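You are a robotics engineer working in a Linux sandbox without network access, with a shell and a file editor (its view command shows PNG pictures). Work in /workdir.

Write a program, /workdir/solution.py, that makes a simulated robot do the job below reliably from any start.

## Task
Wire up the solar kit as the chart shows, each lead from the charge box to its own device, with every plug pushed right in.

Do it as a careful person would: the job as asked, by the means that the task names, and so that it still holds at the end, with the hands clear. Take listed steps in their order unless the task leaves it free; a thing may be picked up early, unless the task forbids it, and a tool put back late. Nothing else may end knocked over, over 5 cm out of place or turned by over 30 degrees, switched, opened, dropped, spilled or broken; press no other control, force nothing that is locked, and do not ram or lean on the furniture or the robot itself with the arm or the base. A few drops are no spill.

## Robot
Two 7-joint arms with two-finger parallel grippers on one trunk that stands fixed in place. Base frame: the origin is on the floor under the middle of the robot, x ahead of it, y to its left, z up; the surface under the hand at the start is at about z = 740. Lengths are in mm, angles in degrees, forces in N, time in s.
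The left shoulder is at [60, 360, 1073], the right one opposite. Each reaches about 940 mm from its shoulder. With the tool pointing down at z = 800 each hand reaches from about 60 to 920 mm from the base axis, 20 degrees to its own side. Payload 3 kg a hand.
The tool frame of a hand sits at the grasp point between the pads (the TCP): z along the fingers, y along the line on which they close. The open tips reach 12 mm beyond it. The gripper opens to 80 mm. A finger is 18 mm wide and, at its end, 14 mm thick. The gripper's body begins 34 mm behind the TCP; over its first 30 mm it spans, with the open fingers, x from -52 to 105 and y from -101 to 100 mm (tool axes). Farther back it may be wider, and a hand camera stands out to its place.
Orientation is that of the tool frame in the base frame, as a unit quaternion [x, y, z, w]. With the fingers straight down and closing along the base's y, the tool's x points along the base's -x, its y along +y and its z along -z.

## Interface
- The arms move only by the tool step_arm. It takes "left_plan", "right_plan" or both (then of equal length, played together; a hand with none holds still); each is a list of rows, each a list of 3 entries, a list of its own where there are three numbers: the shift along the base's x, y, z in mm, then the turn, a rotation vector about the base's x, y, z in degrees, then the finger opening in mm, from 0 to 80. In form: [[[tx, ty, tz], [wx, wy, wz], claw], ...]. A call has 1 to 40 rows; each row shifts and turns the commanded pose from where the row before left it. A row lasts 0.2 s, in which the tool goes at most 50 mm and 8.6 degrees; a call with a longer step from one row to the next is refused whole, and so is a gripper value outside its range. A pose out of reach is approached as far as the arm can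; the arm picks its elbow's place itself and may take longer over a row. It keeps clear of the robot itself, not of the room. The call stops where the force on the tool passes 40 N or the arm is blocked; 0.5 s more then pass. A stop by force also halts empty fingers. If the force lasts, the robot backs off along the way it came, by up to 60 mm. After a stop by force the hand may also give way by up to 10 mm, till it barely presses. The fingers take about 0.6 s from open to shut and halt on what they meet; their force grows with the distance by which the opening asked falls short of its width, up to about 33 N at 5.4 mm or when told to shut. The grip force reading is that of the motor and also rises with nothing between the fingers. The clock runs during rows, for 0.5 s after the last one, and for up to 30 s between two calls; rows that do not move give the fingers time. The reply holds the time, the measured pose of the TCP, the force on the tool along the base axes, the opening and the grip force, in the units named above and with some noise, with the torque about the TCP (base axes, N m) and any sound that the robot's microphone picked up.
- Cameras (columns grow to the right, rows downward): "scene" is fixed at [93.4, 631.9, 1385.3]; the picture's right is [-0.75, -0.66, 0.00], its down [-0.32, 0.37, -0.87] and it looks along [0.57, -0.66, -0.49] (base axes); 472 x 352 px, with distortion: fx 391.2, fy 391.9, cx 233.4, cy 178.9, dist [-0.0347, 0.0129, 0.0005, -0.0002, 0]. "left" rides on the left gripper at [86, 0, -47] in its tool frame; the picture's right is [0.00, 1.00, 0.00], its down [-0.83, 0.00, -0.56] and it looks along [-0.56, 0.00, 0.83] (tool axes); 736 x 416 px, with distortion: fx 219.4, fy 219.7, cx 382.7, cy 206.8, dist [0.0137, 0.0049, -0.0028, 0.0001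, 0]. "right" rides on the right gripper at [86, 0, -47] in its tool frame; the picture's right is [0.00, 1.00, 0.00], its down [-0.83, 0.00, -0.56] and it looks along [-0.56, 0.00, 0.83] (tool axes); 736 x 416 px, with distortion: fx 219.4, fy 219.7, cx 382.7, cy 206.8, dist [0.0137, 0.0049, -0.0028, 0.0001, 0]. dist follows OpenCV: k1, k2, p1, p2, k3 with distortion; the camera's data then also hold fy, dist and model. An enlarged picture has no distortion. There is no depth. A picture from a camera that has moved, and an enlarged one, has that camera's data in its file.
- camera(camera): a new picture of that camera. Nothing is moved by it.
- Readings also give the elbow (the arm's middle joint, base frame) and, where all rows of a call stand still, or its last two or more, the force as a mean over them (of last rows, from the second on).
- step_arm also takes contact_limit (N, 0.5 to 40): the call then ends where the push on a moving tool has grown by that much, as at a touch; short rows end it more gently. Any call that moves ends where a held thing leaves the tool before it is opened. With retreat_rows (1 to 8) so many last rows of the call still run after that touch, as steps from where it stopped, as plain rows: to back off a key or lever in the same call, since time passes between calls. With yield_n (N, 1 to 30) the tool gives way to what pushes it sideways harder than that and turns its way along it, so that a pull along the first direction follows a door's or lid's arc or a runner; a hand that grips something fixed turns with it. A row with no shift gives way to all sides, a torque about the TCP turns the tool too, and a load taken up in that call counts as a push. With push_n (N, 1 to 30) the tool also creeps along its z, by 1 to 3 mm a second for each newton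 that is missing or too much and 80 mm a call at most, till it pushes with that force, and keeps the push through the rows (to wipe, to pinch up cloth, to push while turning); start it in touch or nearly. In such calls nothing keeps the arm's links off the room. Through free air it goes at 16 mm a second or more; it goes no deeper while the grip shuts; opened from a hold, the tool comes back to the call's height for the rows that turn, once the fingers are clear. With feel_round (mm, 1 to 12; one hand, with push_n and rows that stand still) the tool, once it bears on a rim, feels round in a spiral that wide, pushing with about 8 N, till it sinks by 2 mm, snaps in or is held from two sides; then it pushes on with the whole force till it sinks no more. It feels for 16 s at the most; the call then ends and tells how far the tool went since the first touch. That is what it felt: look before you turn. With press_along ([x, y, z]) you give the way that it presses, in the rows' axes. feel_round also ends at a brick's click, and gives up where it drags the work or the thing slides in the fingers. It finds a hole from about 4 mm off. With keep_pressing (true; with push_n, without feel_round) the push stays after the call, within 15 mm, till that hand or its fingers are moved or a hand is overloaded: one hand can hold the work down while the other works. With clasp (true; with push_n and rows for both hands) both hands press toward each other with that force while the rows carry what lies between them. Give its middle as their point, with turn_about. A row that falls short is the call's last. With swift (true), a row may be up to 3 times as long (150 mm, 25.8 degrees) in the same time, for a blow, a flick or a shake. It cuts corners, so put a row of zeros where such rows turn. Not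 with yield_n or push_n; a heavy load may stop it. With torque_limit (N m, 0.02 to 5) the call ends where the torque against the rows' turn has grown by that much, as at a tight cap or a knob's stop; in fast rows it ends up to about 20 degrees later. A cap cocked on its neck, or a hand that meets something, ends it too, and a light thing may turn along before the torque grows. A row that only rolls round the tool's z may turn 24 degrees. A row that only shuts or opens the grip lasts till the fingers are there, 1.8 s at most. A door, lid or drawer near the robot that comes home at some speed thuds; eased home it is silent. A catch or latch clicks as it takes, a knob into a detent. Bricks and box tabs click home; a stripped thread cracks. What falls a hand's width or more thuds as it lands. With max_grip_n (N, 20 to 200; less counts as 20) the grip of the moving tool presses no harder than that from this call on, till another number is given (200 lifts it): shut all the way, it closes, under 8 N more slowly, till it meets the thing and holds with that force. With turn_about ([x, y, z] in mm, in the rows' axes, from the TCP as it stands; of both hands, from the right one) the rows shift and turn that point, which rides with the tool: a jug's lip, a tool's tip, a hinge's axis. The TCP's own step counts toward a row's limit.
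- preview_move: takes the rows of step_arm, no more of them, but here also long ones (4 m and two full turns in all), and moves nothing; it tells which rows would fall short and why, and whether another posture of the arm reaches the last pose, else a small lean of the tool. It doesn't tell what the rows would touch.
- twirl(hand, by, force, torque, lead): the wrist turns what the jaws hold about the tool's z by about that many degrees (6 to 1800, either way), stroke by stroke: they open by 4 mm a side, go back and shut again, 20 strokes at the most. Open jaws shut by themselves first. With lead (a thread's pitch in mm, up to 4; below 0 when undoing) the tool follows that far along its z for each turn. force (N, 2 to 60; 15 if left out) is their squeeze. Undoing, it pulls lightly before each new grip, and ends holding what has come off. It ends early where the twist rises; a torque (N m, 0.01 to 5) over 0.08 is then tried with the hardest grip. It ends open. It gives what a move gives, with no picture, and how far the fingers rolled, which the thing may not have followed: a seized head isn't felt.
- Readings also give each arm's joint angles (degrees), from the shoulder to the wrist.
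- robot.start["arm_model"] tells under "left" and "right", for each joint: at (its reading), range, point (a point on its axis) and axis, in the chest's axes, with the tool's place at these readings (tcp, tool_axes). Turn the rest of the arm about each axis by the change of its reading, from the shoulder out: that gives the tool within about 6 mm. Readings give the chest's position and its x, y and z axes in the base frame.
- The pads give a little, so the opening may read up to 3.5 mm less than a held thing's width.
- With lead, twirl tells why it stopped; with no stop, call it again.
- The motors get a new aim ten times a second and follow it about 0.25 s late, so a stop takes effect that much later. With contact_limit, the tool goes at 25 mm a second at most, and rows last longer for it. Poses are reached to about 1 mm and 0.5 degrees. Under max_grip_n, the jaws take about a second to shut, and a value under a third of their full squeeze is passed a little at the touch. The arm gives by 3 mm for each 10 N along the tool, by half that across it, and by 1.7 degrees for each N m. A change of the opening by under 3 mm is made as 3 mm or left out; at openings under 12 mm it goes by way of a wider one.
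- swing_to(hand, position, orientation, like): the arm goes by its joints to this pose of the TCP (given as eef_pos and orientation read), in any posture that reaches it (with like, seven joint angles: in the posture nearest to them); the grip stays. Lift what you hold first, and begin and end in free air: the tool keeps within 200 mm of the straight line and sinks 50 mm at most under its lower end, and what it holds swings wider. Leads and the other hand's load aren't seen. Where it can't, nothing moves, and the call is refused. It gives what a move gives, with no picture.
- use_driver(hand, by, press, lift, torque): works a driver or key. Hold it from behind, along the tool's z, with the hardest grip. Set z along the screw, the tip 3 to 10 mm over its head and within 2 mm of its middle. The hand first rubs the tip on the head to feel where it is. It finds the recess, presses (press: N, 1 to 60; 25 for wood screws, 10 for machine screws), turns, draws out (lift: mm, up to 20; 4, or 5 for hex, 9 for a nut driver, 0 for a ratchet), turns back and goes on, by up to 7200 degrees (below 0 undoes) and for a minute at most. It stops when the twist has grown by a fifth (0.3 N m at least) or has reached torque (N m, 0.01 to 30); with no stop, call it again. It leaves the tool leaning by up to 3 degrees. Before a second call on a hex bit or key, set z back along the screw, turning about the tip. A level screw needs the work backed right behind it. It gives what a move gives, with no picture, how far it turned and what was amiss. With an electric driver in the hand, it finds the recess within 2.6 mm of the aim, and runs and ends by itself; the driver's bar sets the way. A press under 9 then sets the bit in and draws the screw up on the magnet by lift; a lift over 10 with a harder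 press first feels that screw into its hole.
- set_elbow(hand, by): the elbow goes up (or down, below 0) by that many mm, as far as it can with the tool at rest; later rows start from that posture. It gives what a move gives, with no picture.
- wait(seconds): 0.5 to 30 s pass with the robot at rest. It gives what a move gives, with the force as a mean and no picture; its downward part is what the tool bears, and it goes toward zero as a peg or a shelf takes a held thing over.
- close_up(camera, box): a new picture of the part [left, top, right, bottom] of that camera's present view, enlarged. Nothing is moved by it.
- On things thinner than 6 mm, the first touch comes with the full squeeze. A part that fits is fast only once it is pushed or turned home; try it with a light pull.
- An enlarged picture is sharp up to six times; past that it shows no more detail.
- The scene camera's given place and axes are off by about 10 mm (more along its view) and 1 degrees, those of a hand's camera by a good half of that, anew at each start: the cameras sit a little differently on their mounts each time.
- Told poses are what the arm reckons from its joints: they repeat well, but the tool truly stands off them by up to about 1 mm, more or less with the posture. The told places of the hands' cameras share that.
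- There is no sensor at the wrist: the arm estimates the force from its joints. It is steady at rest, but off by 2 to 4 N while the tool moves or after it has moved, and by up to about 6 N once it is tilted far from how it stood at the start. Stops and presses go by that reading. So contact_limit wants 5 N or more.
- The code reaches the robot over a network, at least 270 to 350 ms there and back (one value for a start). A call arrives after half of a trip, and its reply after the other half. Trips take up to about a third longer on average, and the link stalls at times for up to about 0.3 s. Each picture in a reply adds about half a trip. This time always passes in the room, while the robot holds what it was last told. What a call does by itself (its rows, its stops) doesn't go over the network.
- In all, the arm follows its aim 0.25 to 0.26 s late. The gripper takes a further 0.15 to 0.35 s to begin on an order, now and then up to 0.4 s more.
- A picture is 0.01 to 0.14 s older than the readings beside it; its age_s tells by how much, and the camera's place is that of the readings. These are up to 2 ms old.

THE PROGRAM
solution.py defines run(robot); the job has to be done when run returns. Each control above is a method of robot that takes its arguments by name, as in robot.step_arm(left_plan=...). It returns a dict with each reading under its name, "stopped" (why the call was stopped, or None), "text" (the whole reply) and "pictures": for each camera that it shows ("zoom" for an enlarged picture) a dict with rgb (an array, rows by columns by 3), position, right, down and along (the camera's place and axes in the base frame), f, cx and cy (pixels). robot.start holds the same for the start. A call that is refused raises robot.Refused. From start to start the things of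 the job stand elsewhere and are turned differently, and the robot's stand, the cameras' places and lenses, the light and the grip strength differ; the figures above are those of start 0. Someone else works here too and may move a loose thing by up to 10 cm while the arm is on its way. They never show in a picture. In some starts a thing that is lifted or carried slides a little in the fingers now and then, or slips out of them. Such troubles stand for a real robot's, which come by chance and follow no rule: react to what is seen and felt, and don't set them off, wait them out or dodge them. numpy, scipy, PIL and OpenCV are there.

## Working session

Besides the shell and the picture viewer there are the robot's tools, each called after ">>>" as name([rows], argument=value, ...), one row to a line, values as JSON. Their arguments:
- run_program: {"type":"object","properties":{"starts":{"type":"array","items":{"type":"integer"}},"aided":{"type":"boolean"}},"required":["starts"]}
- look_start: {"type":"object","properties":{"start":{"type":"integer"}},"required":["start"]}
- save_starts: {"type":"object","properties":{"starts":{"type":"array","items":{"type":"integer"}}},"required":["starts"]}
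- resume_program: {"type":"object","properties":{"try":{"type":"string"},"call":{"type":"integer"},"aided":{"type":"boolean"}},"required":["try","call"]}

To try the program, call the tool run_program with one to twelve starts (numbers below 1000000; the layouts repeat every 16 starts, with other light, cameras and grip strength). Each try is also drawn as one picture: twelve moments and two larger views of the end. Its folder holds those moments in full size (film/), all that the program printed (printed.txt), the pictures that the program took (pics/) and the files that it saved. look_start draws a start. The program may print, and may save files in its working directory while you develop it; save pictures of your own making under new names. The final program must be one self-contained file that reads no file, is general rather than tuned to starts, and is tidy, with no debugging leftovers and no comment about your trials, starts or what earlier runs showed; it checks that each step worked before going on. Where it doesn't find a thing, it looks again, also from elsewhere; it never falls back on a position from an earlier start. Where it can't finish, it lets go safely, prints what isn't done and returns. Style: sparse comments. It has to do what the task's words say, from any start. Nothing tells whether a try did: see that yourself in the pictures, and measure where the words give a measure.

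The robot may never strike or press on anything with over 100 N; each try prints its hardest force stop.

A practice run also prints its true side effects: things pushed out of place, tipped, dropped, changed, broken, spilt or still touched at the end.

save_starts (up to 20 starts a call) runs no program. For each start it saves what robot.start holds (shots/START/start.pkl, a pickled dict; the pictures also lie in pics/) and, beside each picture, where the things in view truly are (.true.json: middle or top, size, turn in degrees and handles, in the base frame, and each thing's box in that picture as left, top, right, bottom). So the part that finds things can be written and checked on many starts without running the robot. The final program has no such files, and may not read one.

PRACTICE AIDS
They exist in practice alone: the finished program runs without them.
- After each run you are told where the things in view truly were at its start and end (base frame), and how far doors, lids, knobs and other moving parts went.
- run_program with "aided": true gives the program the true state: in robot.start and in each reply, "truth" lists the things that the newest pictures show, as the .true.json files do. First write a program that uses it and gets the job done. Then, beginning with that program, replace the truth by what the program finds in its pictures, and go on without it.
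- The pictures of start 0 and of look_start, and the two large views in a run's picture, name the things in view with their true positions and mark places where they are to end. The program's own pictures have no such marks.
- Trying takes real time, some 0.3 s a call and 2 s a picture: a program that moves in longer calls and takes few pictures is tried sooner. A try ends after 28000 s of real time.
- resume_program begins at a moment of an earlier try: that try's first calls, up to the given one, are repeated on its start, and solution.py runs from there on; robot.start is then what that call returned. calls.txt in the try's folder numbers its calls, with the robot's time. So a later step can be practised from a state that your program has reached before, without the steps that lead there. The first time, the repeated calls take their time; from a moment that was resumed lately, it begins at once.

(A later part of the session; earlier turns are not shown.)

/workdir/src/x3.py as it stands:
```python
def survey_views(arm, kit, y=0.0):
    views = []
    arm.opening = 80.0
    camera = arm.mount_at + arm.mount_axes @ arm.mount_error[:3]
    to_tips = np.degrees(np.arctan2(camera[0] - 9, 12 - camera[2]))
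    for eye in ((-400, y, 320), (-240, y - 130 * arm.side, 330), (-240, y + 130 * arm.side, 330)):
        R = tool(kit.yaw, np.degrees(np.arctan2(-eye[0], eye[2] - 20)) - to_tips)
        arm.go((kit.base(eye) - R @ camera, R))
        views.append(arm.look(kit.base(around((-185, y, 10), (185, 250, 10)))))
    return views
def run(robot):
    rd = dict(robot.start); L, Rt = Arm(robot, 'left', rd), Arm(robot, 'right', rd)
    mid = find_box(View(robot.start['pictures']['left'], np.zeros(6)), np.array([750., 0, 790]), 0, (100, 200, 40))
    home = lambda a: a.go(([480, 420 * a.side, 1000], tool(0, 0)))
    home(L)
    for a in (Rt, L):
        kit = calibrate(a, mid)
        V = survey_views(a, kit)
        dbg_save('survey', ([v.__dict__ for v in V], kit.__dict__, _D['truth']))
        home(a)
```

View /workdir/v/a.png

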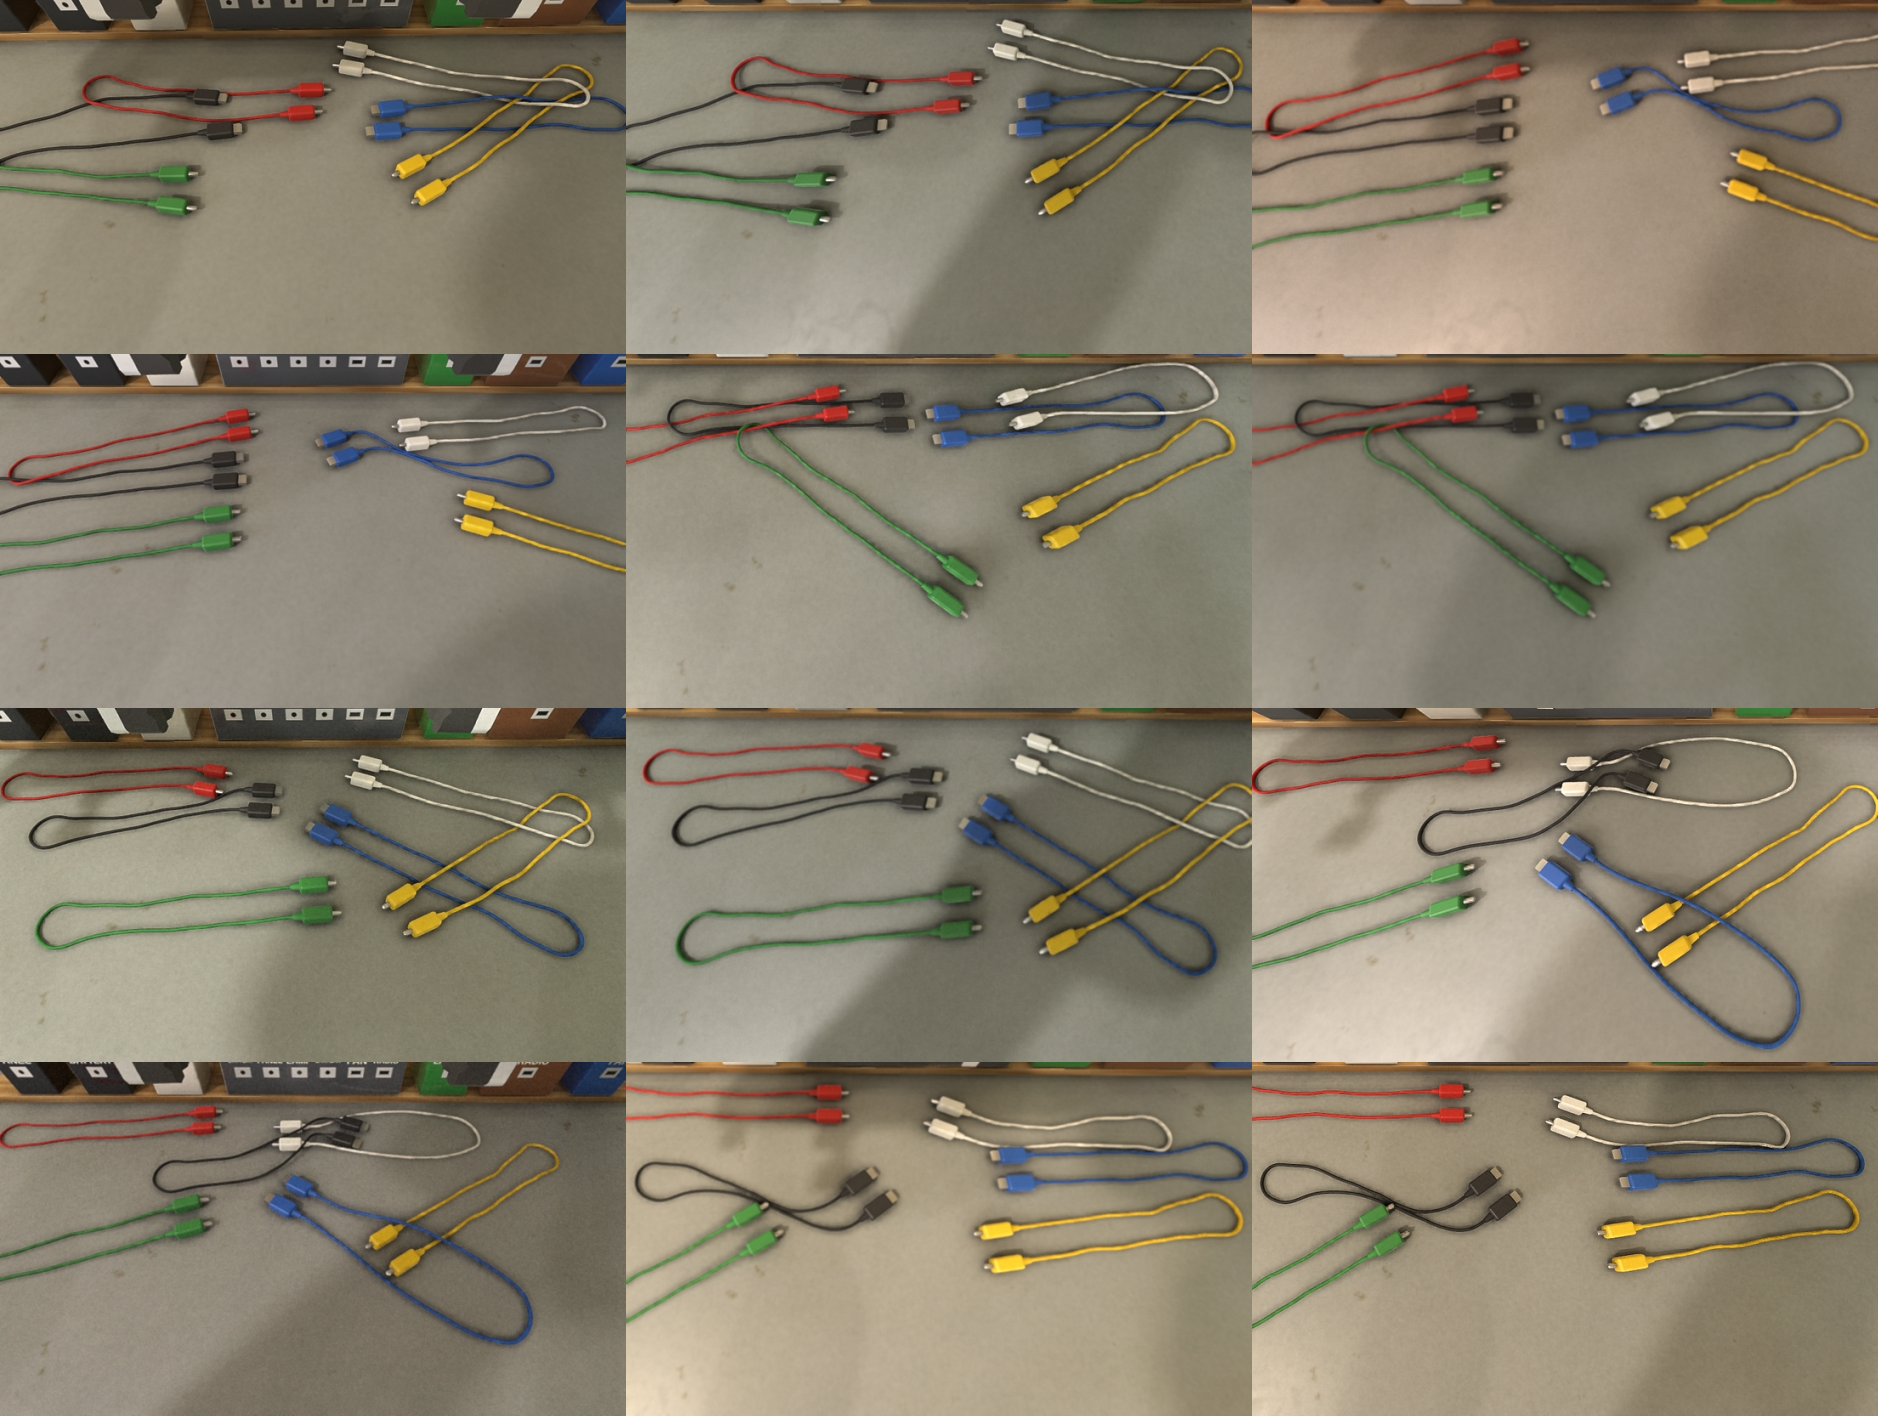

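```bash
cd /workdir && ls src runs v | head -100
```

```text
runs:
002_start1
003_start0
004_start0
004_start2
004_start7
005_start7
006_start0
007_start0
008_start0
009_start18
009_start22
009_start24
009_start28
009_start31
009_start39

src:
a_core.py
b_kit.py
x1.py
x2.py
x3.py
z_dbg.py

v:
a.png
b.png
c.png
```

```bash
cd /workdir && cat src/a_core.py src/b_kit.py src/z_dbg.py build.sh mont.py
```

```text
"""Wires up the solar kit: each lead from its socket on the charge box to its own device."""
import cv2
import numpy as np
from scipy import ndimage
from scipy.optimize import least_squares
from scipy.spatial.transform import Rotation

X, Y, Z = np.eye(3)
PAINT = {"red": (200, 35, 30), "yellow": (225, 185, 30), "white": (225, 225, 220),
         "green": (40, 135, 55), "blue": (35, 85, 185), "black": (35, 35, 38)}
BOX_SOCKETS = dict(zip(PAINT, (100, 60, 20, -20, -60, -100)))
FLAT = ("blue", "black")
SOCKET_HEIGHT = 52.0
TILT = 28.0


class Trouble(Exception):
    pass


def turn(axis, degrees):
    return Rotation.from_rotvec(np.multiply(axis, degrees), degrees=True).as_matrix()


def rotvec(R):
    return Rotation.from_matrix(R).as_rotvec(degrees=True)


def wrap(angle):
    return (angle + 180.0) % 360.0 - 180.0


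def heading(yaw):
    return turn(Z, yaw) @ X


def tool(yaw, tilt, roll=0.0):
    """Fingers down, leaning by tilt towards the heading yaw, with the camera behind them."""
    return turn(Z, yaw) @ turn(X, roll) @ turn(Y, 180.0 - tilt)


class View:
    """An undistorted picture with the place of its camera."""

    def __init__(self, picture, mount_error):
        self.rgb = np.asarray(picture["rgb"], np.uint8)
        self.f = picture["f"]
        self.middle = np.array([picture["cx"], picture["cy"]])
        self.told_at = np.array(picture["position"], float)
        axes = np.stack([picture["right"], picture["down"], picture["along"]], 1)
        self.told_axes = Rotation.from_matrix(axes).as_matrix()
        self.correct(mount_error)

    def correct(self, mount_error):
        self.at = self.told_at + self.told_axes @ mount_error[:3]
        self.axes = self.told_axes @ turn(mount_error[3:], 1)

    def project(self, points):
        q = (np.asarray(points) - self.at) @ self.axes
        return q[..., :2] / np.maximum(q[..., 2:], 1e-3) * self.f + self.middle

    def plane(self, origin, across, down, shape):
        """The picture laid onto a plane, and where on it the picture has data."""
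        frame = self.axes.T @ np.stack([across, down, origin - self.at], 1)
        lens = np.array([[self.f, 0, self.middle[0]], [0, self.f, self.middle[1]], [0, 0, 1]])
        flags = cv2.INTER_LINEAR | cv2.WARP_INVERSE_MAP
        image = cv2.warpPerspective(self.rgb, lens @ frame, shape[::-1], flags=flags, borderMode=cv2.BORDER_REPLICATE)
        seen = cv2.warpPerspective(np.full(self.rgb.shape[:2], 255, np.uint8), lens @ frame, shape[::-1], flags=flags)
        return image.astype(np.float32), seen == 255


class Arm:
    def __init__(self, robot, name, readings):
        self.robot, self.name, self.readings = robot, name, readings
        self.side = 1 if name == "left" else -1
        self.opening = float(np.clip(self.read("grip_width"), 0, 80))
        self.mount_error = np.zeros(6)
        self.lens = robot.start["pictures"][name]
        self.mounts = []
        self.note_mount(View(self.lens, self.mount_error))

    def read(self, what):
        return np.array(self.readings[f"{self.name}_{what}"], float)

    @property
    def at(self):
        return self.read("eef_pos")

    @property
    def axes(self):
        return Rotation.from_quat(self.read("orientation")).as_matrix()

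    def note_mount(self, view):
        self.mounts.append((self.axes.T @ (view.told_at - self.at), self.axes.T @ view.told_axes))
        self.mount_at = np.mean([m[0] for m in self.mounts], 0)
        self.mount_axes = Rotation.from_matrix([m[1] for m in self.mounts]).mean().as_matrix()

    def pose_in(self, view):
        """The tool's pose when the picture was taken; steadier than the readings."""
        axes = view.told_axes @ self.mount_axes.T
        return view.told_at - axes @ self.mount_at, axes

    def rows(self, poses, step=40.0, spin=8.0):
        rows, p0, R0 = [], self.at, self.axes
        for p, R in poses:
            shift, twist = np.asarray(p) - p0, rotvec(R @ R0.T)
            n = int(max(np.linalg.norm(shift) / step, np.linalg.norm(twist) / spin)) + 1
            rows += [[(shift / n).tolist(), (twist / n).tolist(), self.opening]] * n
            p0, R0 = np.asarray(p), R
        return rows

    def still(self, n):
        return [[[0.0] * 3, [0.0] * 3, self.opening]] * n

    def play(self, rows, **options):
        """Runs the rows and returns why they were stopped, if they were."""
        for i in range(0, len(rows), 40):
            reply = self.robot.step_arm(**{f"{self.name}_plan": rows[i:i + 40]}, **options)
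            self.readings.update(reply)
            dbg_move(self, reply, options)  #DBG
            if reply["stopped"]:
                return reply["stopped"]
        return None

    def go(self, *poses, step=40.0, spin=8.0, **options):
        return self.play(self.rows(poses, step, spin) + self.still(1), **options)

    def shift(self, by, step=40.0, **options):
        n = int(np.linalg.norm(by) / step) + 1
        return self.play([[(np.asarray(by) / n).tolist(), [0.0] * 3, self.opening]] * n, **options)

    def grip(self, opening, **options):
        self.opening = float(opening)
        self.play(self.still(4), **options)
        return float(self.read("grip_width"))

    def look(self, points):
        """An enlarged picture of the part of the view that holds these points."""
        axes = self.axes @ self.mount_axes
        q = (np.asarray(points) - self.at - self.axes @ self.mount_at) @ axes - self.mount_error[:3]
        q = q @ turn(self.mount_error[3:], 1)
        pixels = q[:, :2] / np.maximum(q[:, 2:], 1.0) * self.lens["f"] + [self.lens["cx"], self.lens["cy"]]
        full = np.array(self.lens["rgb"].shape[1::-1])
        low, high = np.clip(pixels.min(0), 0, full), np.clip(pixels.max(0), 0, full)
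        size = full * np.clip(((high - low) / full).max(), 1 / 6, 0.98)
        low = np.clip((low + high - size) / 2, 0, full - size)
        box = [int(v) for v in (*low, *(low + size))]
        view = View(self.robot.close_up(camera=self.name, box=box)["pictures"]["zoom"], self.mount_error)
        if len(self.mounts) < 30:
            self.note_mount(view)
        return view


def around(centre, half):
    return np.asarray(centre) + np.array([[a, b, c] for a in (-1, 1) for b in (-1, 1) for c in (-1, 1)]) * half


# ---- the sockets ----

def plate_pattern(flat, u, v, ground, plate=185.0):
    """A socket's light plate and dark hole, drawn over the coordinates u, v (mm from its middle)."""
    def inside(distance):
        return np.clip(0.5 - distance / 0.6, 0, 1)[..., None]

    hole = np.maximum(abs(u) - 7.0, abs(v) - 3.2) if flat else np.hypot(u, v) - 3.6
    image = ground + (plate - ground) * inside(np.maximum(abs(u) - 11, abs(v) - 8))
    return (image + (40.0 - image) * inside(hole)).astype(np.float32)


def box_pattern():
    """The front of the charge box at 1 mm a pixel: six sockets, each under the colour of its lead."""
    v, u = np.mgrid[42:-17:-1, 122:-123:-1].astype(float)
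    image = np.full(u.shape + (3,), 80.0)
    for colour, y in BOX_SOCKETS.items():
        image = plate_pattern(colour in FLAT, u - y, v, image)
        image[(abs(u - y) <= 16) & (abs(v - 33) <= 5)] = PAINT[colour]
    return cv2.GaussianBlur(image, (0, 0), 1.2)


def best_match(image, pattern):
    """Score and sub-pixel place (column, row) of the pattern's corner."""
    scores = cv2.matchTemplate(image, pattern, cv2.TM_CCOEFF_NORMED)
    _, score, _, (c, r) = cv2.minMaxLoc(scores)
    if not (0 < r < scores.shape[0] - 1 and 0 < c < scores.shape[1] - 1):
        return 0.0, np.array([c, r], float)
    fine = [(a - b) / min(2 * (a - 2 * m + b), -1e-9) for a, m, b in (scores[r, c - 1:c + 2], scores[r - 1:r + 2, c])]
    return score, np.array([c, r]) + fine


def find_box(view, guess, yaw, reach):
    """The middle of the box's row of sockets, sought within reach (ahead, aside, up) of a guess."""
    ahead, left = heading(yaw), heading(yaw + 90)
    pattern, best = box_pattern(), (0.0, None)
    shape = (pattern.shape[0] + 2 * reach[2], pattern.shape[1] + 2 * reach[1])
    for depth in np.arange(-reach[0], reach[0] + 1, 4.0):
        corner = guess + ahead * depth + left * reach[1] + Z * reach[2]
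        image, seen = view.plane(corner + left * 122 + Z * 42, -left, -Z, shape)
        image[~seen] = 80
        score, (c, r) = best_match(cv2.GaussianBlur(image, (0, 0), 1.0), pattern)
        if score > best[0]:
            best = score, corner - left * c - Z * r
    return best[1] if best[0] > 0.5 else None


def find_plate(view, guess, yaw, flat, reach=5.0, pale=False):
    """The middle of a socket on the upright plane through the guess."""
    left, cell = heading(yaw + 90), 0.2
    v, u = np.mgrid[50:-51:-1, 70:-71:-1] * cell
    pattern = plate_pattern(flat, u, v, np.full(u.shape + (1,), 205.0 if pale else 70.0))[..., 0]
    n = int(reach / cell)
    corner = guess + (left + Z) * n * cell
    image, seen = view.plane(corner + left * 14 + Z * 10, -left * cell, -Z * cell, (101 + 2 * n, 141 + 2 * n))
    score, (c, r) = best_match(cv2.GaussianBlur(image.min(2), (0, 0), 1.0), cv2.GaussianBlur(pattern, (0, 0), 1.5))
    if score < 0.75 or not seen[int(r):int(r) + 101, int(c):int(c) + 141].all():
        return None
    return corner - (left * c + Z * r) * cell


def box_sightings(view, middle, yaw):
    sightings = []
    for colour, y in BOX_SOCKETS.items():
        place = find_plate(view, middle + heading(yaw + 90) * y, yaw, colour in FLAT)
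        if place is not None:
            sightings.append((y, *view.project(place)))
    return np.array(sightings)


def adjust(seen, middle, yaw):
    """The camera's mounting error and the box's place that best explain all sightings."""
    def misfit(x):
        parts = [x[:3] / 30.0, x[3:6] / 2.0, x[9:] / 30.0]
        for view, sightings in seen:
            view.correct(x[:6])
            places = x[6:9] + sightings[:, :1] * heading(x[9] + 90)
            parts.append((view.project(places) - sightings[:, 1:]).ravel() * 250.0 / view.f)
        return np.concatenate(parts)

    fit = least_squares(misfit, np.r_[np.zeros(6), middle, yaw], loss="soft_l1", f_scale=0.5)
    return fit.x[:6], fit.x[6:9], fit.x[9], np.sqrt(np.mean(misfit(fit.x)[7:] ** 2))


class Kit:
    """The kit as one arm and its camera see it. Its frame: x into the sockets, y to the left, z up from the table."""

    def __init__(self, middle, yaw):
        self.middle, self.yaw = middle, yaw
        self.axes = turn(Z, yaw)
        self.origin = middle - Z * SOCKET_HEIGHT

    def base(self, points):
        return self.origin + np.asarray(points, float) @ self.axes.T

    def local(self, points):
        return (np.asarray(points) - self.origin) @ self.axes


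def facing(arm, target, R, distance):
    """The pose that shows the target clear of the fingers."""
    ray = R @ arm.mount_axes @ turn(X, 6) @ Z
    return target - ray * distance - R @ arm.mount_at, R


def calibrate(arm, middle):
    """Looks at the charge box from several sides to learn how the camera sits on the hand."""
    seen, yaw, error = [], 0.0, np.inf
    arm.opening = 80.0
    for distance, swing, tilt, roll in ((340, 0, 20, 0), (270, -35, 30, 0), (270, 35, 30, 0), (260, 0, 30, 30),
                                        (260, 0, 30, -30), (330, 0, 5, 0), (210, 0, 40, 0), (215, 0, 28, 0)):
        arm.go(facing(arm, middle, tool(yaw + swing * arm.side, tilt, roll), distance))
        view = arm.look(around(middle + Z * 12, (10, 140, 45)))
        found = find_box(view, middle, yaw, (28, 25, 25) if seen else (60, 60, 45))
        sightings = [] if found is None else box_sightings(view, found, yaw)
        if len(sightings) >= 3:
            seen.append((view, sightings))
            arm.mount_error, middle, yaw, error = adjust(seen, found, yaw)
    dbg('calib', arm.name, [len(s) for _, s in seen], arm.mount_error, middle, yaw, error)  #DBG
    if len(seen) < 5 or error > 1.0:
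        raise Trouble(f"the {arm.name} camera could not measure the charge box")
    return Kit(middle, yaw)


import pickle as _pk, time as _tm
np.set_printoptions(precision=2, suppress=True, linewidth=200)
_D = {'t': 0, 'n': 0, 'truth': None, 'calls': 0}
def dbg(*a):
    with open('dbg.txt', 'a') as f:
        print('%.0f' % _D['t'], *[round(x, 2) if isinstance(x, float) else x for x in a], file=f)
def dbg_move(arm, reply, options):
    _D['t'] = reply['t']
    if 'truth' in reply: _D['truth'] = reply['truth']
    R = arm.axes
    extra = [l for l in reply['text'].split('\n') if not l.startswith(('t:', 'left_', 'right_', 'chest', 'left joints', 'right joints'))]
    dbg('  mv', arm.name[0], arm.at, 'yaw %.0f tilt %.0f' % (np.degrees(np.arctan2(-R[0, 1], R[1, 1])), np.degrees(np.arcsin(-R[2, 0]))), 'w', float(arm.read('grip_width')), 'F', arm.read('ft_force'), 'q', arm.read('joint angles').round().astype(int), ' '.join(extra))
def dbg_pic(name, rgb):
    _D['n'] += 1
    cv2.imwrite('d%03d_%s.jpg' % (_D['n'], name), np.clip(rgb, 0, 255).astype(np.uint8)[..., ::-1], [1, 92])
def dbg_save(name, obj):
    _D['n'] += 1
    _pk.dump(obj, open('d%03d_%s.pkl' % (_D['n'], name), 'wb'))
#!/bin/bash
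# build.sh MAIN : debug build
cd /workdir; cat src/[a-h]_*.py src/z_dbg.py $1 > solution.py; python3 -m py_compile solution.py
import cv2,sys,numpy as np
def mont(files,cols,out,scale=1.0,rot=False):
    ims=[cv2.imread(f) if isinstance(f,str) else f for f in files]
    if rot: ims=[i[::-1,::-1] for i in ims]
    ims=[cv2.resize(i,None,fx=scale,fy=scale,interpolation=cv2.INTER_CUBIC if scale>1 else cv2.INTER_AREA) for i in ims]
    h=max(i.shape[0] for i in ims);w=max(i.shape[1] for i in ims)
    rows=(len(ims)+cols-1)//cols
    M=np.zeros((rows*h,cols*w,3),np.uint8)
    for k,i in enumerate(ims):
        M[k//cols*h:k//cols*h+i.shape[0],k%cols*w:k%cols*w+i.shape[1]]=i
        if isinstance(files[k],str):
            cv2.putText(M,'/'.join(files[k].split('/')[-3:]),(k%cols*w+3,k//cols*h+12),0,0.4,(0,255,255),1)
    cv2.imwrite(out,M)
if __name__=='__main__':
    mont(sys.argv[4:],int(sys.argv[2]),sys.argv[1],abs(float(sys.argv[3])),float(sys.argv[3])<0)
```

```bash
cd /workdir && cat src/x1.py src/x3.py; cat src/x2.py | head -120
```

```text
def run(robot):
    rd = dict(robot.start); L, Rt = Arm(robot, 'left', rd), Arm(robot, 'right', rd)
    mid = find_box(View(robot.start['pictures']['left'], np.zeros(6)), np.array([750., 0, 790]), 0, (100, 200, 40))
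    home = lambda a: a.go(([480, 380 * a.side, 1000], tool(0, 0)))
    home(L)
    kits = {}
    for a in (Rt, L):
        kits[a] = calibrate(a, mid); home(a)
    def overview(a):
        a.opening = 80
        a.go(([600, 70, 1050], tool(0, -10))); v = a.look(around([600, 50, 740], (200, 420, 0))); dbg_pic('ov', v.plane(np.array([800, 520, 745.]), -Y, -X, (420, 920))[0]); a.grip(80)
    def do(a, o, colour, y, idx, pin):
        kit = kits[a]
        overview(a)
        P = [t for t in _D['truth'] if t['name'] == colour + ' plug']; dbg(P); t = P[idx]
        yaw = wrap(t['yaw'] + 90); c = np.array(t['centre'])
        g = c - heading(yaw) * 7; g[2] = kit.origin[2] + 15.8
        a.opening = t['size'][0] + 9
        a.go((g + Z * 50, tool(yaw, TILT)))
        a.go((g, tool(yaw, TILT)), contact_limit=7, step=5)
        dbg_pic('pre', a.look(around(a.at, (25, 25, 25))).rgb[::-1, ::-1])
        a.grip(0)
        dbg_pic('grip', a.look(around(a.at, (25, 25, 25))).rgb[::-1, ::-1])
        a.shift(Z * 50, step=15)
        s = kit.base([0, y, 52]); R = tool(0, TILT); off = np.array([-32, 0, g[2] - kit.origin[2] - t['size'][1] / 2])
        a.go((s + off - X * 70 + Z * 20, R), step=20, spin=6)
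        dbg_pic('held', a.look(around(a.at, (25, 25, 25))).rgb[::-1, ::-1])
        a.go((s + off - X * 5, R), step=15)
        dbg_pic('near', a.look(around(a.at, (25, 25, 25))).rgb[::-1, ::-1])
        o.opening = 80
        o.go((kit.base([-130, y + o.side * 330, 150]), tool(-60 * o.side, 20)), (kit.base([-110, y + o.side * 250, 70]), tool(-60 * o.side, 25)))
        dbg_pic('side', o.look(around(a.at, (25, 25, 25))).rgb[::-1, ::-1])
        a.play(a.still(10), push_n=25, press_along=[1, 0, 0], feel_round=4)
        dbg_pic('side', o.look(around(a.at, (25, 25, 25))).rgb[::-1, ::-1])
        a.grip(t['size'][0] + 7)
        dbg([t for t in _D['truth'] if t['name'] == colour + ' plug'])
        a.shift([-15, 0, 40], step=15)
        dbg_pic('side', o.look(around(s, (25, 25, 25))).rgb[::-1, ::-1])
        a.shift([-100, 0, 100]); o.shift([-50, 0, 100]); home(o)
    do(L, Rt, 'green', -20, 1, 0)
    home(L)
    do(Rt, L, 'green', -195, 0, 0)
    home(Rt)
    do(L, Rt, 'black', -100, 0, 0)
    overview(L)
def survey_views(arm, kit, y=0.0):
    views = []
    arm.opening = 80.0
    camera = arm.mount_at + arm.mount_axes @ arm.mount_error[:3]
    to_tips = np.degrees(np.arctan2(camera[0] - 9, 12 - camera[2]))
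    for eye in ((-400, y, 320), (-240, y - 130 * arm.side, 330), (-240, y + 130 * arm.side, 330)):
        R = tool(kit.yaw, np.degrees(np.arctan2(-eye[0], eye[2] - 20)) - to_tips)
        arm.go((kit.base(eye) - R @ camera, R))
        views.append(arm.look(kit.base(around((-185, y, 10), (185, 250, 10)))))
    return views
def run(robot):
    rd = dict(robot.start); L, Rt = Arm(robot, 'left', rd), Arm(robot, 'right', rd)
    mid = find_box(View(robot.start['pictures']['left'], np.zeros(6)), np.array([750., 0, 790]), 0, (100, 200, 40))
    home = lambda a: a.go(([480, 420 * a.side, 1000], tool(0, 0)))
    home(L)
    for a in (Rt, L):
        kit = calibrate(a, mid)
        V = survey_views(a, kit)
        dbg_save('survey', ([v.__dict__ for v in V], kit.__dict__, _D['truth']))
        home(a)
def run(robot):
    rd = dict(robot.start); L, Rt = Arm(robot, 'left', rd), Arm(robot, 'right', rd)
    home = lambda a: a.go(([480, 380 * a.side, 1000], tool(0, 0)))
    home(L); home(Rt)
    L.mount_error = np.array([-1.9, 0.77, -5.77, 0.94, 0.14, 0.12]); kit = Kit(np.array([770.2, 70.45, 792.23]), 0)
    out = {}
    for x in (400, 470, 560):
        for y in (-200, -50, 100, 300):
            for yaw in range(-180, 181, 45):
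                R = tool(yaw, TILT)
                rows = [[(np.array([x, y, 880]) - L.at).tolist(), [0, 0, yaw], 30], [[0, 0, -60], rotvec(R @ tool(yaw, 0).T).tolist(), 30], [[0, 0, -64], [0, 0, 0], 30]]
                r = robot.preview_move(left_plan=rows); r.pop('truth', 0); out[x, y, yaw] = r
    dbg_save('prev', out)
    a = L
    def overview(c=(660, 130, 740)):
        a.go(([640, c[1], 930], tool(0, 0))); v = a.look(around(c, (110, 200, 0))); dbg_pic('ov', v.plane(np.array([780, c[1] + 200, 745.]), -Y / 1.5, -X / 1.5, (330, 600))[0])
        dbg([(t['name'][:3], t['centre'], wrap(t['yaw'] + 90), t['tilt']) for t in _D['truth'] if t['name'] in ('red plug', 'white plug', 'black plug')])
    def plug(colour, idx):
        t = [t for t in _D['truth'] if t['name'] == colour + ' plug'][idx]
        return np.array(t['centre']), wrap(t['yaw'] + 90), t['size']
    def rake(colour, idx, by, back):
        c, yaw, _ = plug(colour, idx); p = c - heading(yaw) * back + X * 8; p[2] = 757; R = tool(0, 30); a.opening = 0
        a.go((p + [-30, 0, 70], R), (p + Z * 25, R)); a.go((p, R), contact_limit=10); a.shift([-by, 0, 0], step=8); a.shift([5, 0, 40])
        overview((660, c[1], 740))
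    def do(colour, y, idx, dz=0, dy=0):
        c, yaw, size = plug(colour, idx)
        g = c - heading(yaw) * 9; g[2] = kit.origin[2] + 15.5
        a.opening = size[0] + 9
        a.go((g + Z * 120, tool(yaw, TILT)), (g + Z * 30, tool(yaw, TILT)))
        a.go((g, tool(yaw, TILT)), contact_limit=10, step=5)
        if a.grip(0) < 10: a.shift(Z * 100); return
        v = a.look(around(a.at - Z * 8, (15, 15, 15))); dbg_pic('grip', v.rgb[::-1, ::-1]); dbg_save('grip', (v.__dict__, a.pose_in(v)))
        a.shift(Z * 60, step=15)
        s = kit.base([0, y + dy, 52 + dz]); R = tool(0, TILT); off = np.array([-34, 0, 15.5 - size[1] / 2])
        a.go((s + off - X * 90 + Z * 20, R), step=20, spin=6)
        v = a.look(around(a.at - Z * 8, (15, 15, 15))); dbg_pic('held', v.rgb[::-1, ::-1]); dbg_save('held', (v.__dict__, a.pose_in(v)))
        a.go((s + off - X * 5, R), step=15)
        a.shift(X * 16, step=1.5, contact_limit=6)
        a.play(a.still(10), push_n=25, press_along=[1, 0, 0], feel_round=4)
        a.shift(-X * 2, step=1); a.play(a.still(3)); a.shift(X * 2, step=1)
        a.grip(size[0] + 7)
        a.shift([-15, 0, 40], step=15); a.shift([-80, 0, 60])
        overview()
    overview()
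    do('black', -100, 0)
    do('black', -60, 1, 2, 2)
    rake('red', 0, 45, 32)
    rake('white', 0, 45, 25)
    rake('white', 1, 50, 32)
    rake('red', 1, 70, 15)
```

```bash
cd /workdir && ls . runs/009_start18 runs/008_start0 | head -90; cat runs/008_start0/dbg.txt | cut -c1-220 | head -60
```

```text
.:
__pycache__
ba0.pkl
ba0.py
build.sh
mont.py
pics
runs
shots
solution.py
src
start0
t1.py
t2.py
v

runs/008_start0:
calls.txt
d001_prev.pkl
d002_ov.jpg
d003_ov.jpg
d004_ov.jpg
d005_ov.jpg
d006_ov.jpg
dbg.txt
film
film.png
pics
printed.txt
solution.py

runs/009_start18:
calls.txt
d001_survey.pkl
d002_survey.pkl
dbg.txt
film
film.png
pics
printed.txt
solution.py
2   mv l [ 479.9  379.9 1000.7] yaw -0 tilt -0 w 80.0 F [-0.7  2.4  1.4] q [  2 -16  -5 148  -2  49  -1] 
5   mv r [ 479.6 -379.4  999.7] yaw -0 tilt -0 w 80.0 F [ 1.1  0.2 -0.4] q [  4 -17  -7 148  -3  48  -1] 
39   mv l [640.7 130.5 929.4] yaw -0 tilt -0 w 80.0 F [-1.8  1.2 -0.7] q [ 16  22   6 110  -3  48  24] 
39 [('red', [695.0, 131.0, 747.0], -74.0, 90), ('red', [727.0, 141.0, 747.0], -70.0, 90), ('whi', [695.0, 4.0, 747.0], 110.0, 90), ('whi', [727.0, 16.0, 747.0], 110.0, 90), ('bla', [614.0, 210.0, 746.0], -111.0, 90), ('b
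44   mv l [615.9 218.8 786. ] yaw -111 tilt 28 w 27.5 F [-0.7  2.8  2.2] q [ -23   40   32  116   11   37 -116] 
46   mv l [617.9 219.1 766.7] yaw -111 tilt 28 w 27.5 F [0.1 3.1 1.5] q [ -22   43   31  115   10   36 -116] stopped in row 7 (left hand): the force on the tool changed by as much as was asked; the commanded pose now lie
48   mv l [617.1 218.1 766.9] yaw -111 tilt 28 w 0.0 F [-1.4  2.5  0.7] q [ -22   43   31  115   10   36 -116] 
50   mv l [617.  218.2 866.2] yaw -111 tilt 28 w 0.0 F [-1.2  2.3  2.2] q [ -27   31   36  118   13   45 -114] 
52   mv l [645.2 208.5 785.6] yaw -111 tilt 28 w 27.0 F [-0.2  2.3  3.3] q [ -21   44   32  109    8   40 -113] 
54   mv l [645.6 208.6 766.8] yaw -111 tilt 28 w 27.0 F [-0.4  2.9  3.8] q [ -20   47   31  108    7   39 -114] stopped in row 6 (left hand): the force on the tool changed by as much as was asked; the commanded pose now 
56   mv l [645.6 208.6 767. ] yaw -111 tilt 28 w 0.0 F [-0.8  2.9  2.6] q [ -20   47   31  108    7   39 -114] 
57   mv l [645.6 208.2 866.5] yaw -111 tilt 28 w 0.0 F [-0.8  2.9  3.3] q [ -24   35   36  111   11   47 -112] 
62   mv l [693.4 163.  782.3] yaw 0 tilt 30 w 0.0 F [-3.9  1.1  1. ] q [ 42  47 -18 112  52  -4 -19] 
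64   mv l [694.8 161.8 763.5] yaw -0 tilt 30 w 0.0 F [-1.2 -0.3 -0.8] q [ 40  49 -15 110  51  -6 -20] stopped in row 2 (left hand): the force on the tool changed by as much as was asked; the commanded pose now lies on th
66   mv l [650.3 162.3 764.8] yaw -0 tilt 30 w 0.0 F [ 0.5  0.3 -0.8] q [ 36  44  -7 118  51 -13 -21] 
67   mv l [654.9 162.3 803.9] yaw -0 tilt 30 w 0.0 F [-0.7  0.8  0.5] q [ 44  40 -16 120  53  -7 -20] 
68   mv l [639.8 130.9 930.1] yaw 0 tilt 0 w 0.0 F [0.7 1.7 1.1] q [ 64  31 -46 109  28  52   4] 
68 [('red', [686.0, 128.0, 747.0], -76.0, 90), ('red', [727.0, 141.0, 747.0], -70.0, 90), ('whi', [695.0, 4.0, 747.0], 110.0, 90), ('whi', [727.0, 16.0, 747.0], 110.0, 90), ('bla', [619.0, 208.0, 746.0], -109.0, 90), ('b
71   mv l [711.8 -19.6 782.4] yaw -0 tilt 30 w 0.0 F [-1.4  0.2  2.3] q [ 64  63 -36  90  37  14  17] 
73   mv l [711.8 -19.1 756.6] yaw -0 tilt 30 w 0.0 F [-3.1 -1.1  1.8] q [ 63  66 -34  88  37  13  17] 
75   mv l [667.6 -19.4 758.6] yaw -0 tilt 30 w 0.0 F [1.  0.4 4.5] q [ 68  61 -34  98  40   9  16] 
77   mv l [671.1 -19.5 796.9] yaw -0 tilt 30 w 0.0 F [-1.4  0.8  0.3] q [ 70  57 -37 100  39  12  16] 
78   mv l [640.7   3.6 930.5] yaw 0 tilt 0 w 0.0 F [-0.4  0.3 -0.3] q [ 66  40 -42  94  30  58  14] 
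78 [('red', [686.0, 128.0, 747.0], -76.0, 90), ('red', [727.0, 141.0, 747.0], -70.0, 90), ('whi', [656.0, 7.0, 747.0], 107.0, 90), ('whi', [727.0, 16.0, 747.0], 110.0, 90), ('bla', [619.0, 208.0, 746.0], -109.0, 90), ('b
81   mv l [745.7 -14.1 781.6] yaw -0 tilt 30 w 0.0 F [-1.8  1.4  0.3] q [ 60  66 -36  82  37  18  16] 
83   mv l [745.7 -13.4 756.7] yaw 0 tilt 30 w 0.0 F [-1.4 -0.3  1.8] q [ 59  70 -36  80  37  16  17] 
85   mv l [696.3 -13.7 756.7] yaw 0 tilt 30 w 0.0 F [-1.3  0.7  3.3] q [ 65  64 -34  93  39  11  16] 
87   mv l [701.1 -13.5 796.8] yaw -0 tilt 30 w 0.0 F [-0.3  0.9 -1.4] q [ 67  60 -38  94  39  14  15] 
88   mv l [640.1  16.2 930.5] yaw 0 tilt 0 w 0.0 F [-1.2  0.5  0.6] q [ 66  39 -43  96  30  57  13] 
88 [('red', [686.0, 128.0, 747.0], -76.0, 90), ('red', [727.0, 141.0, 747.0], -70.0, 90), ('whi', [656.0, 7.0, 747.0], 107.0, 90), ('whi', [684.0, 19.0, 747.0], 105.0, 90), ('bla', [619.0, 208.0, 746.0], -109.0, 90), ('b
91   mv l [729.9 155.1 781. ] yaw 0 tilt 30 w 0.0 F [-0.6 -0.2  0.8] q [ 45  52 -23 104  48   2 -13] 
93   mv l [730.9 154.8 769.1] yaw -0 tilt 30 w 0.0 F [-1.5 -1.1  2.2] q [ 42  53 -20 103  48   0 -15] stopped in row 1 (left hand): the force on the tool changed by as much as was asked; the commanded pose now lies on th
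96   mv l [660.6 155.2 768.6] yaw -0 tilt 30 w 0.0 F [ 0.4 -0.1  0.4] q [ 39  45 -11 117  50 -10 -18] 
97   mv l [665.3 155.4 808.3] yaw -0 tilt 30 w 0.0 F [-3.   0.3  0.2] q [ 46  41 -19 119  50  -5 -17] 
99   mv l [639.7 140.9 930.9] yaw 0 tilt 0 w 0.0 F [-0.9 -0.5  1.4] q [ 65  31 -48 110  29  52   2] 
99 [('red', [685.0, 128.0, 747.0], -77.0, 90), ('red', [726.0, 140.0, 747.0], -71.0, 90), ('whi', [656.0, 7.0, 747.0], 107.0, 90), ('whi', [684.0, 19.0, 747.0], 105.0, 90), ('bla', [619.0, 208.0, 746.0], -109.0, 90), ('b
```

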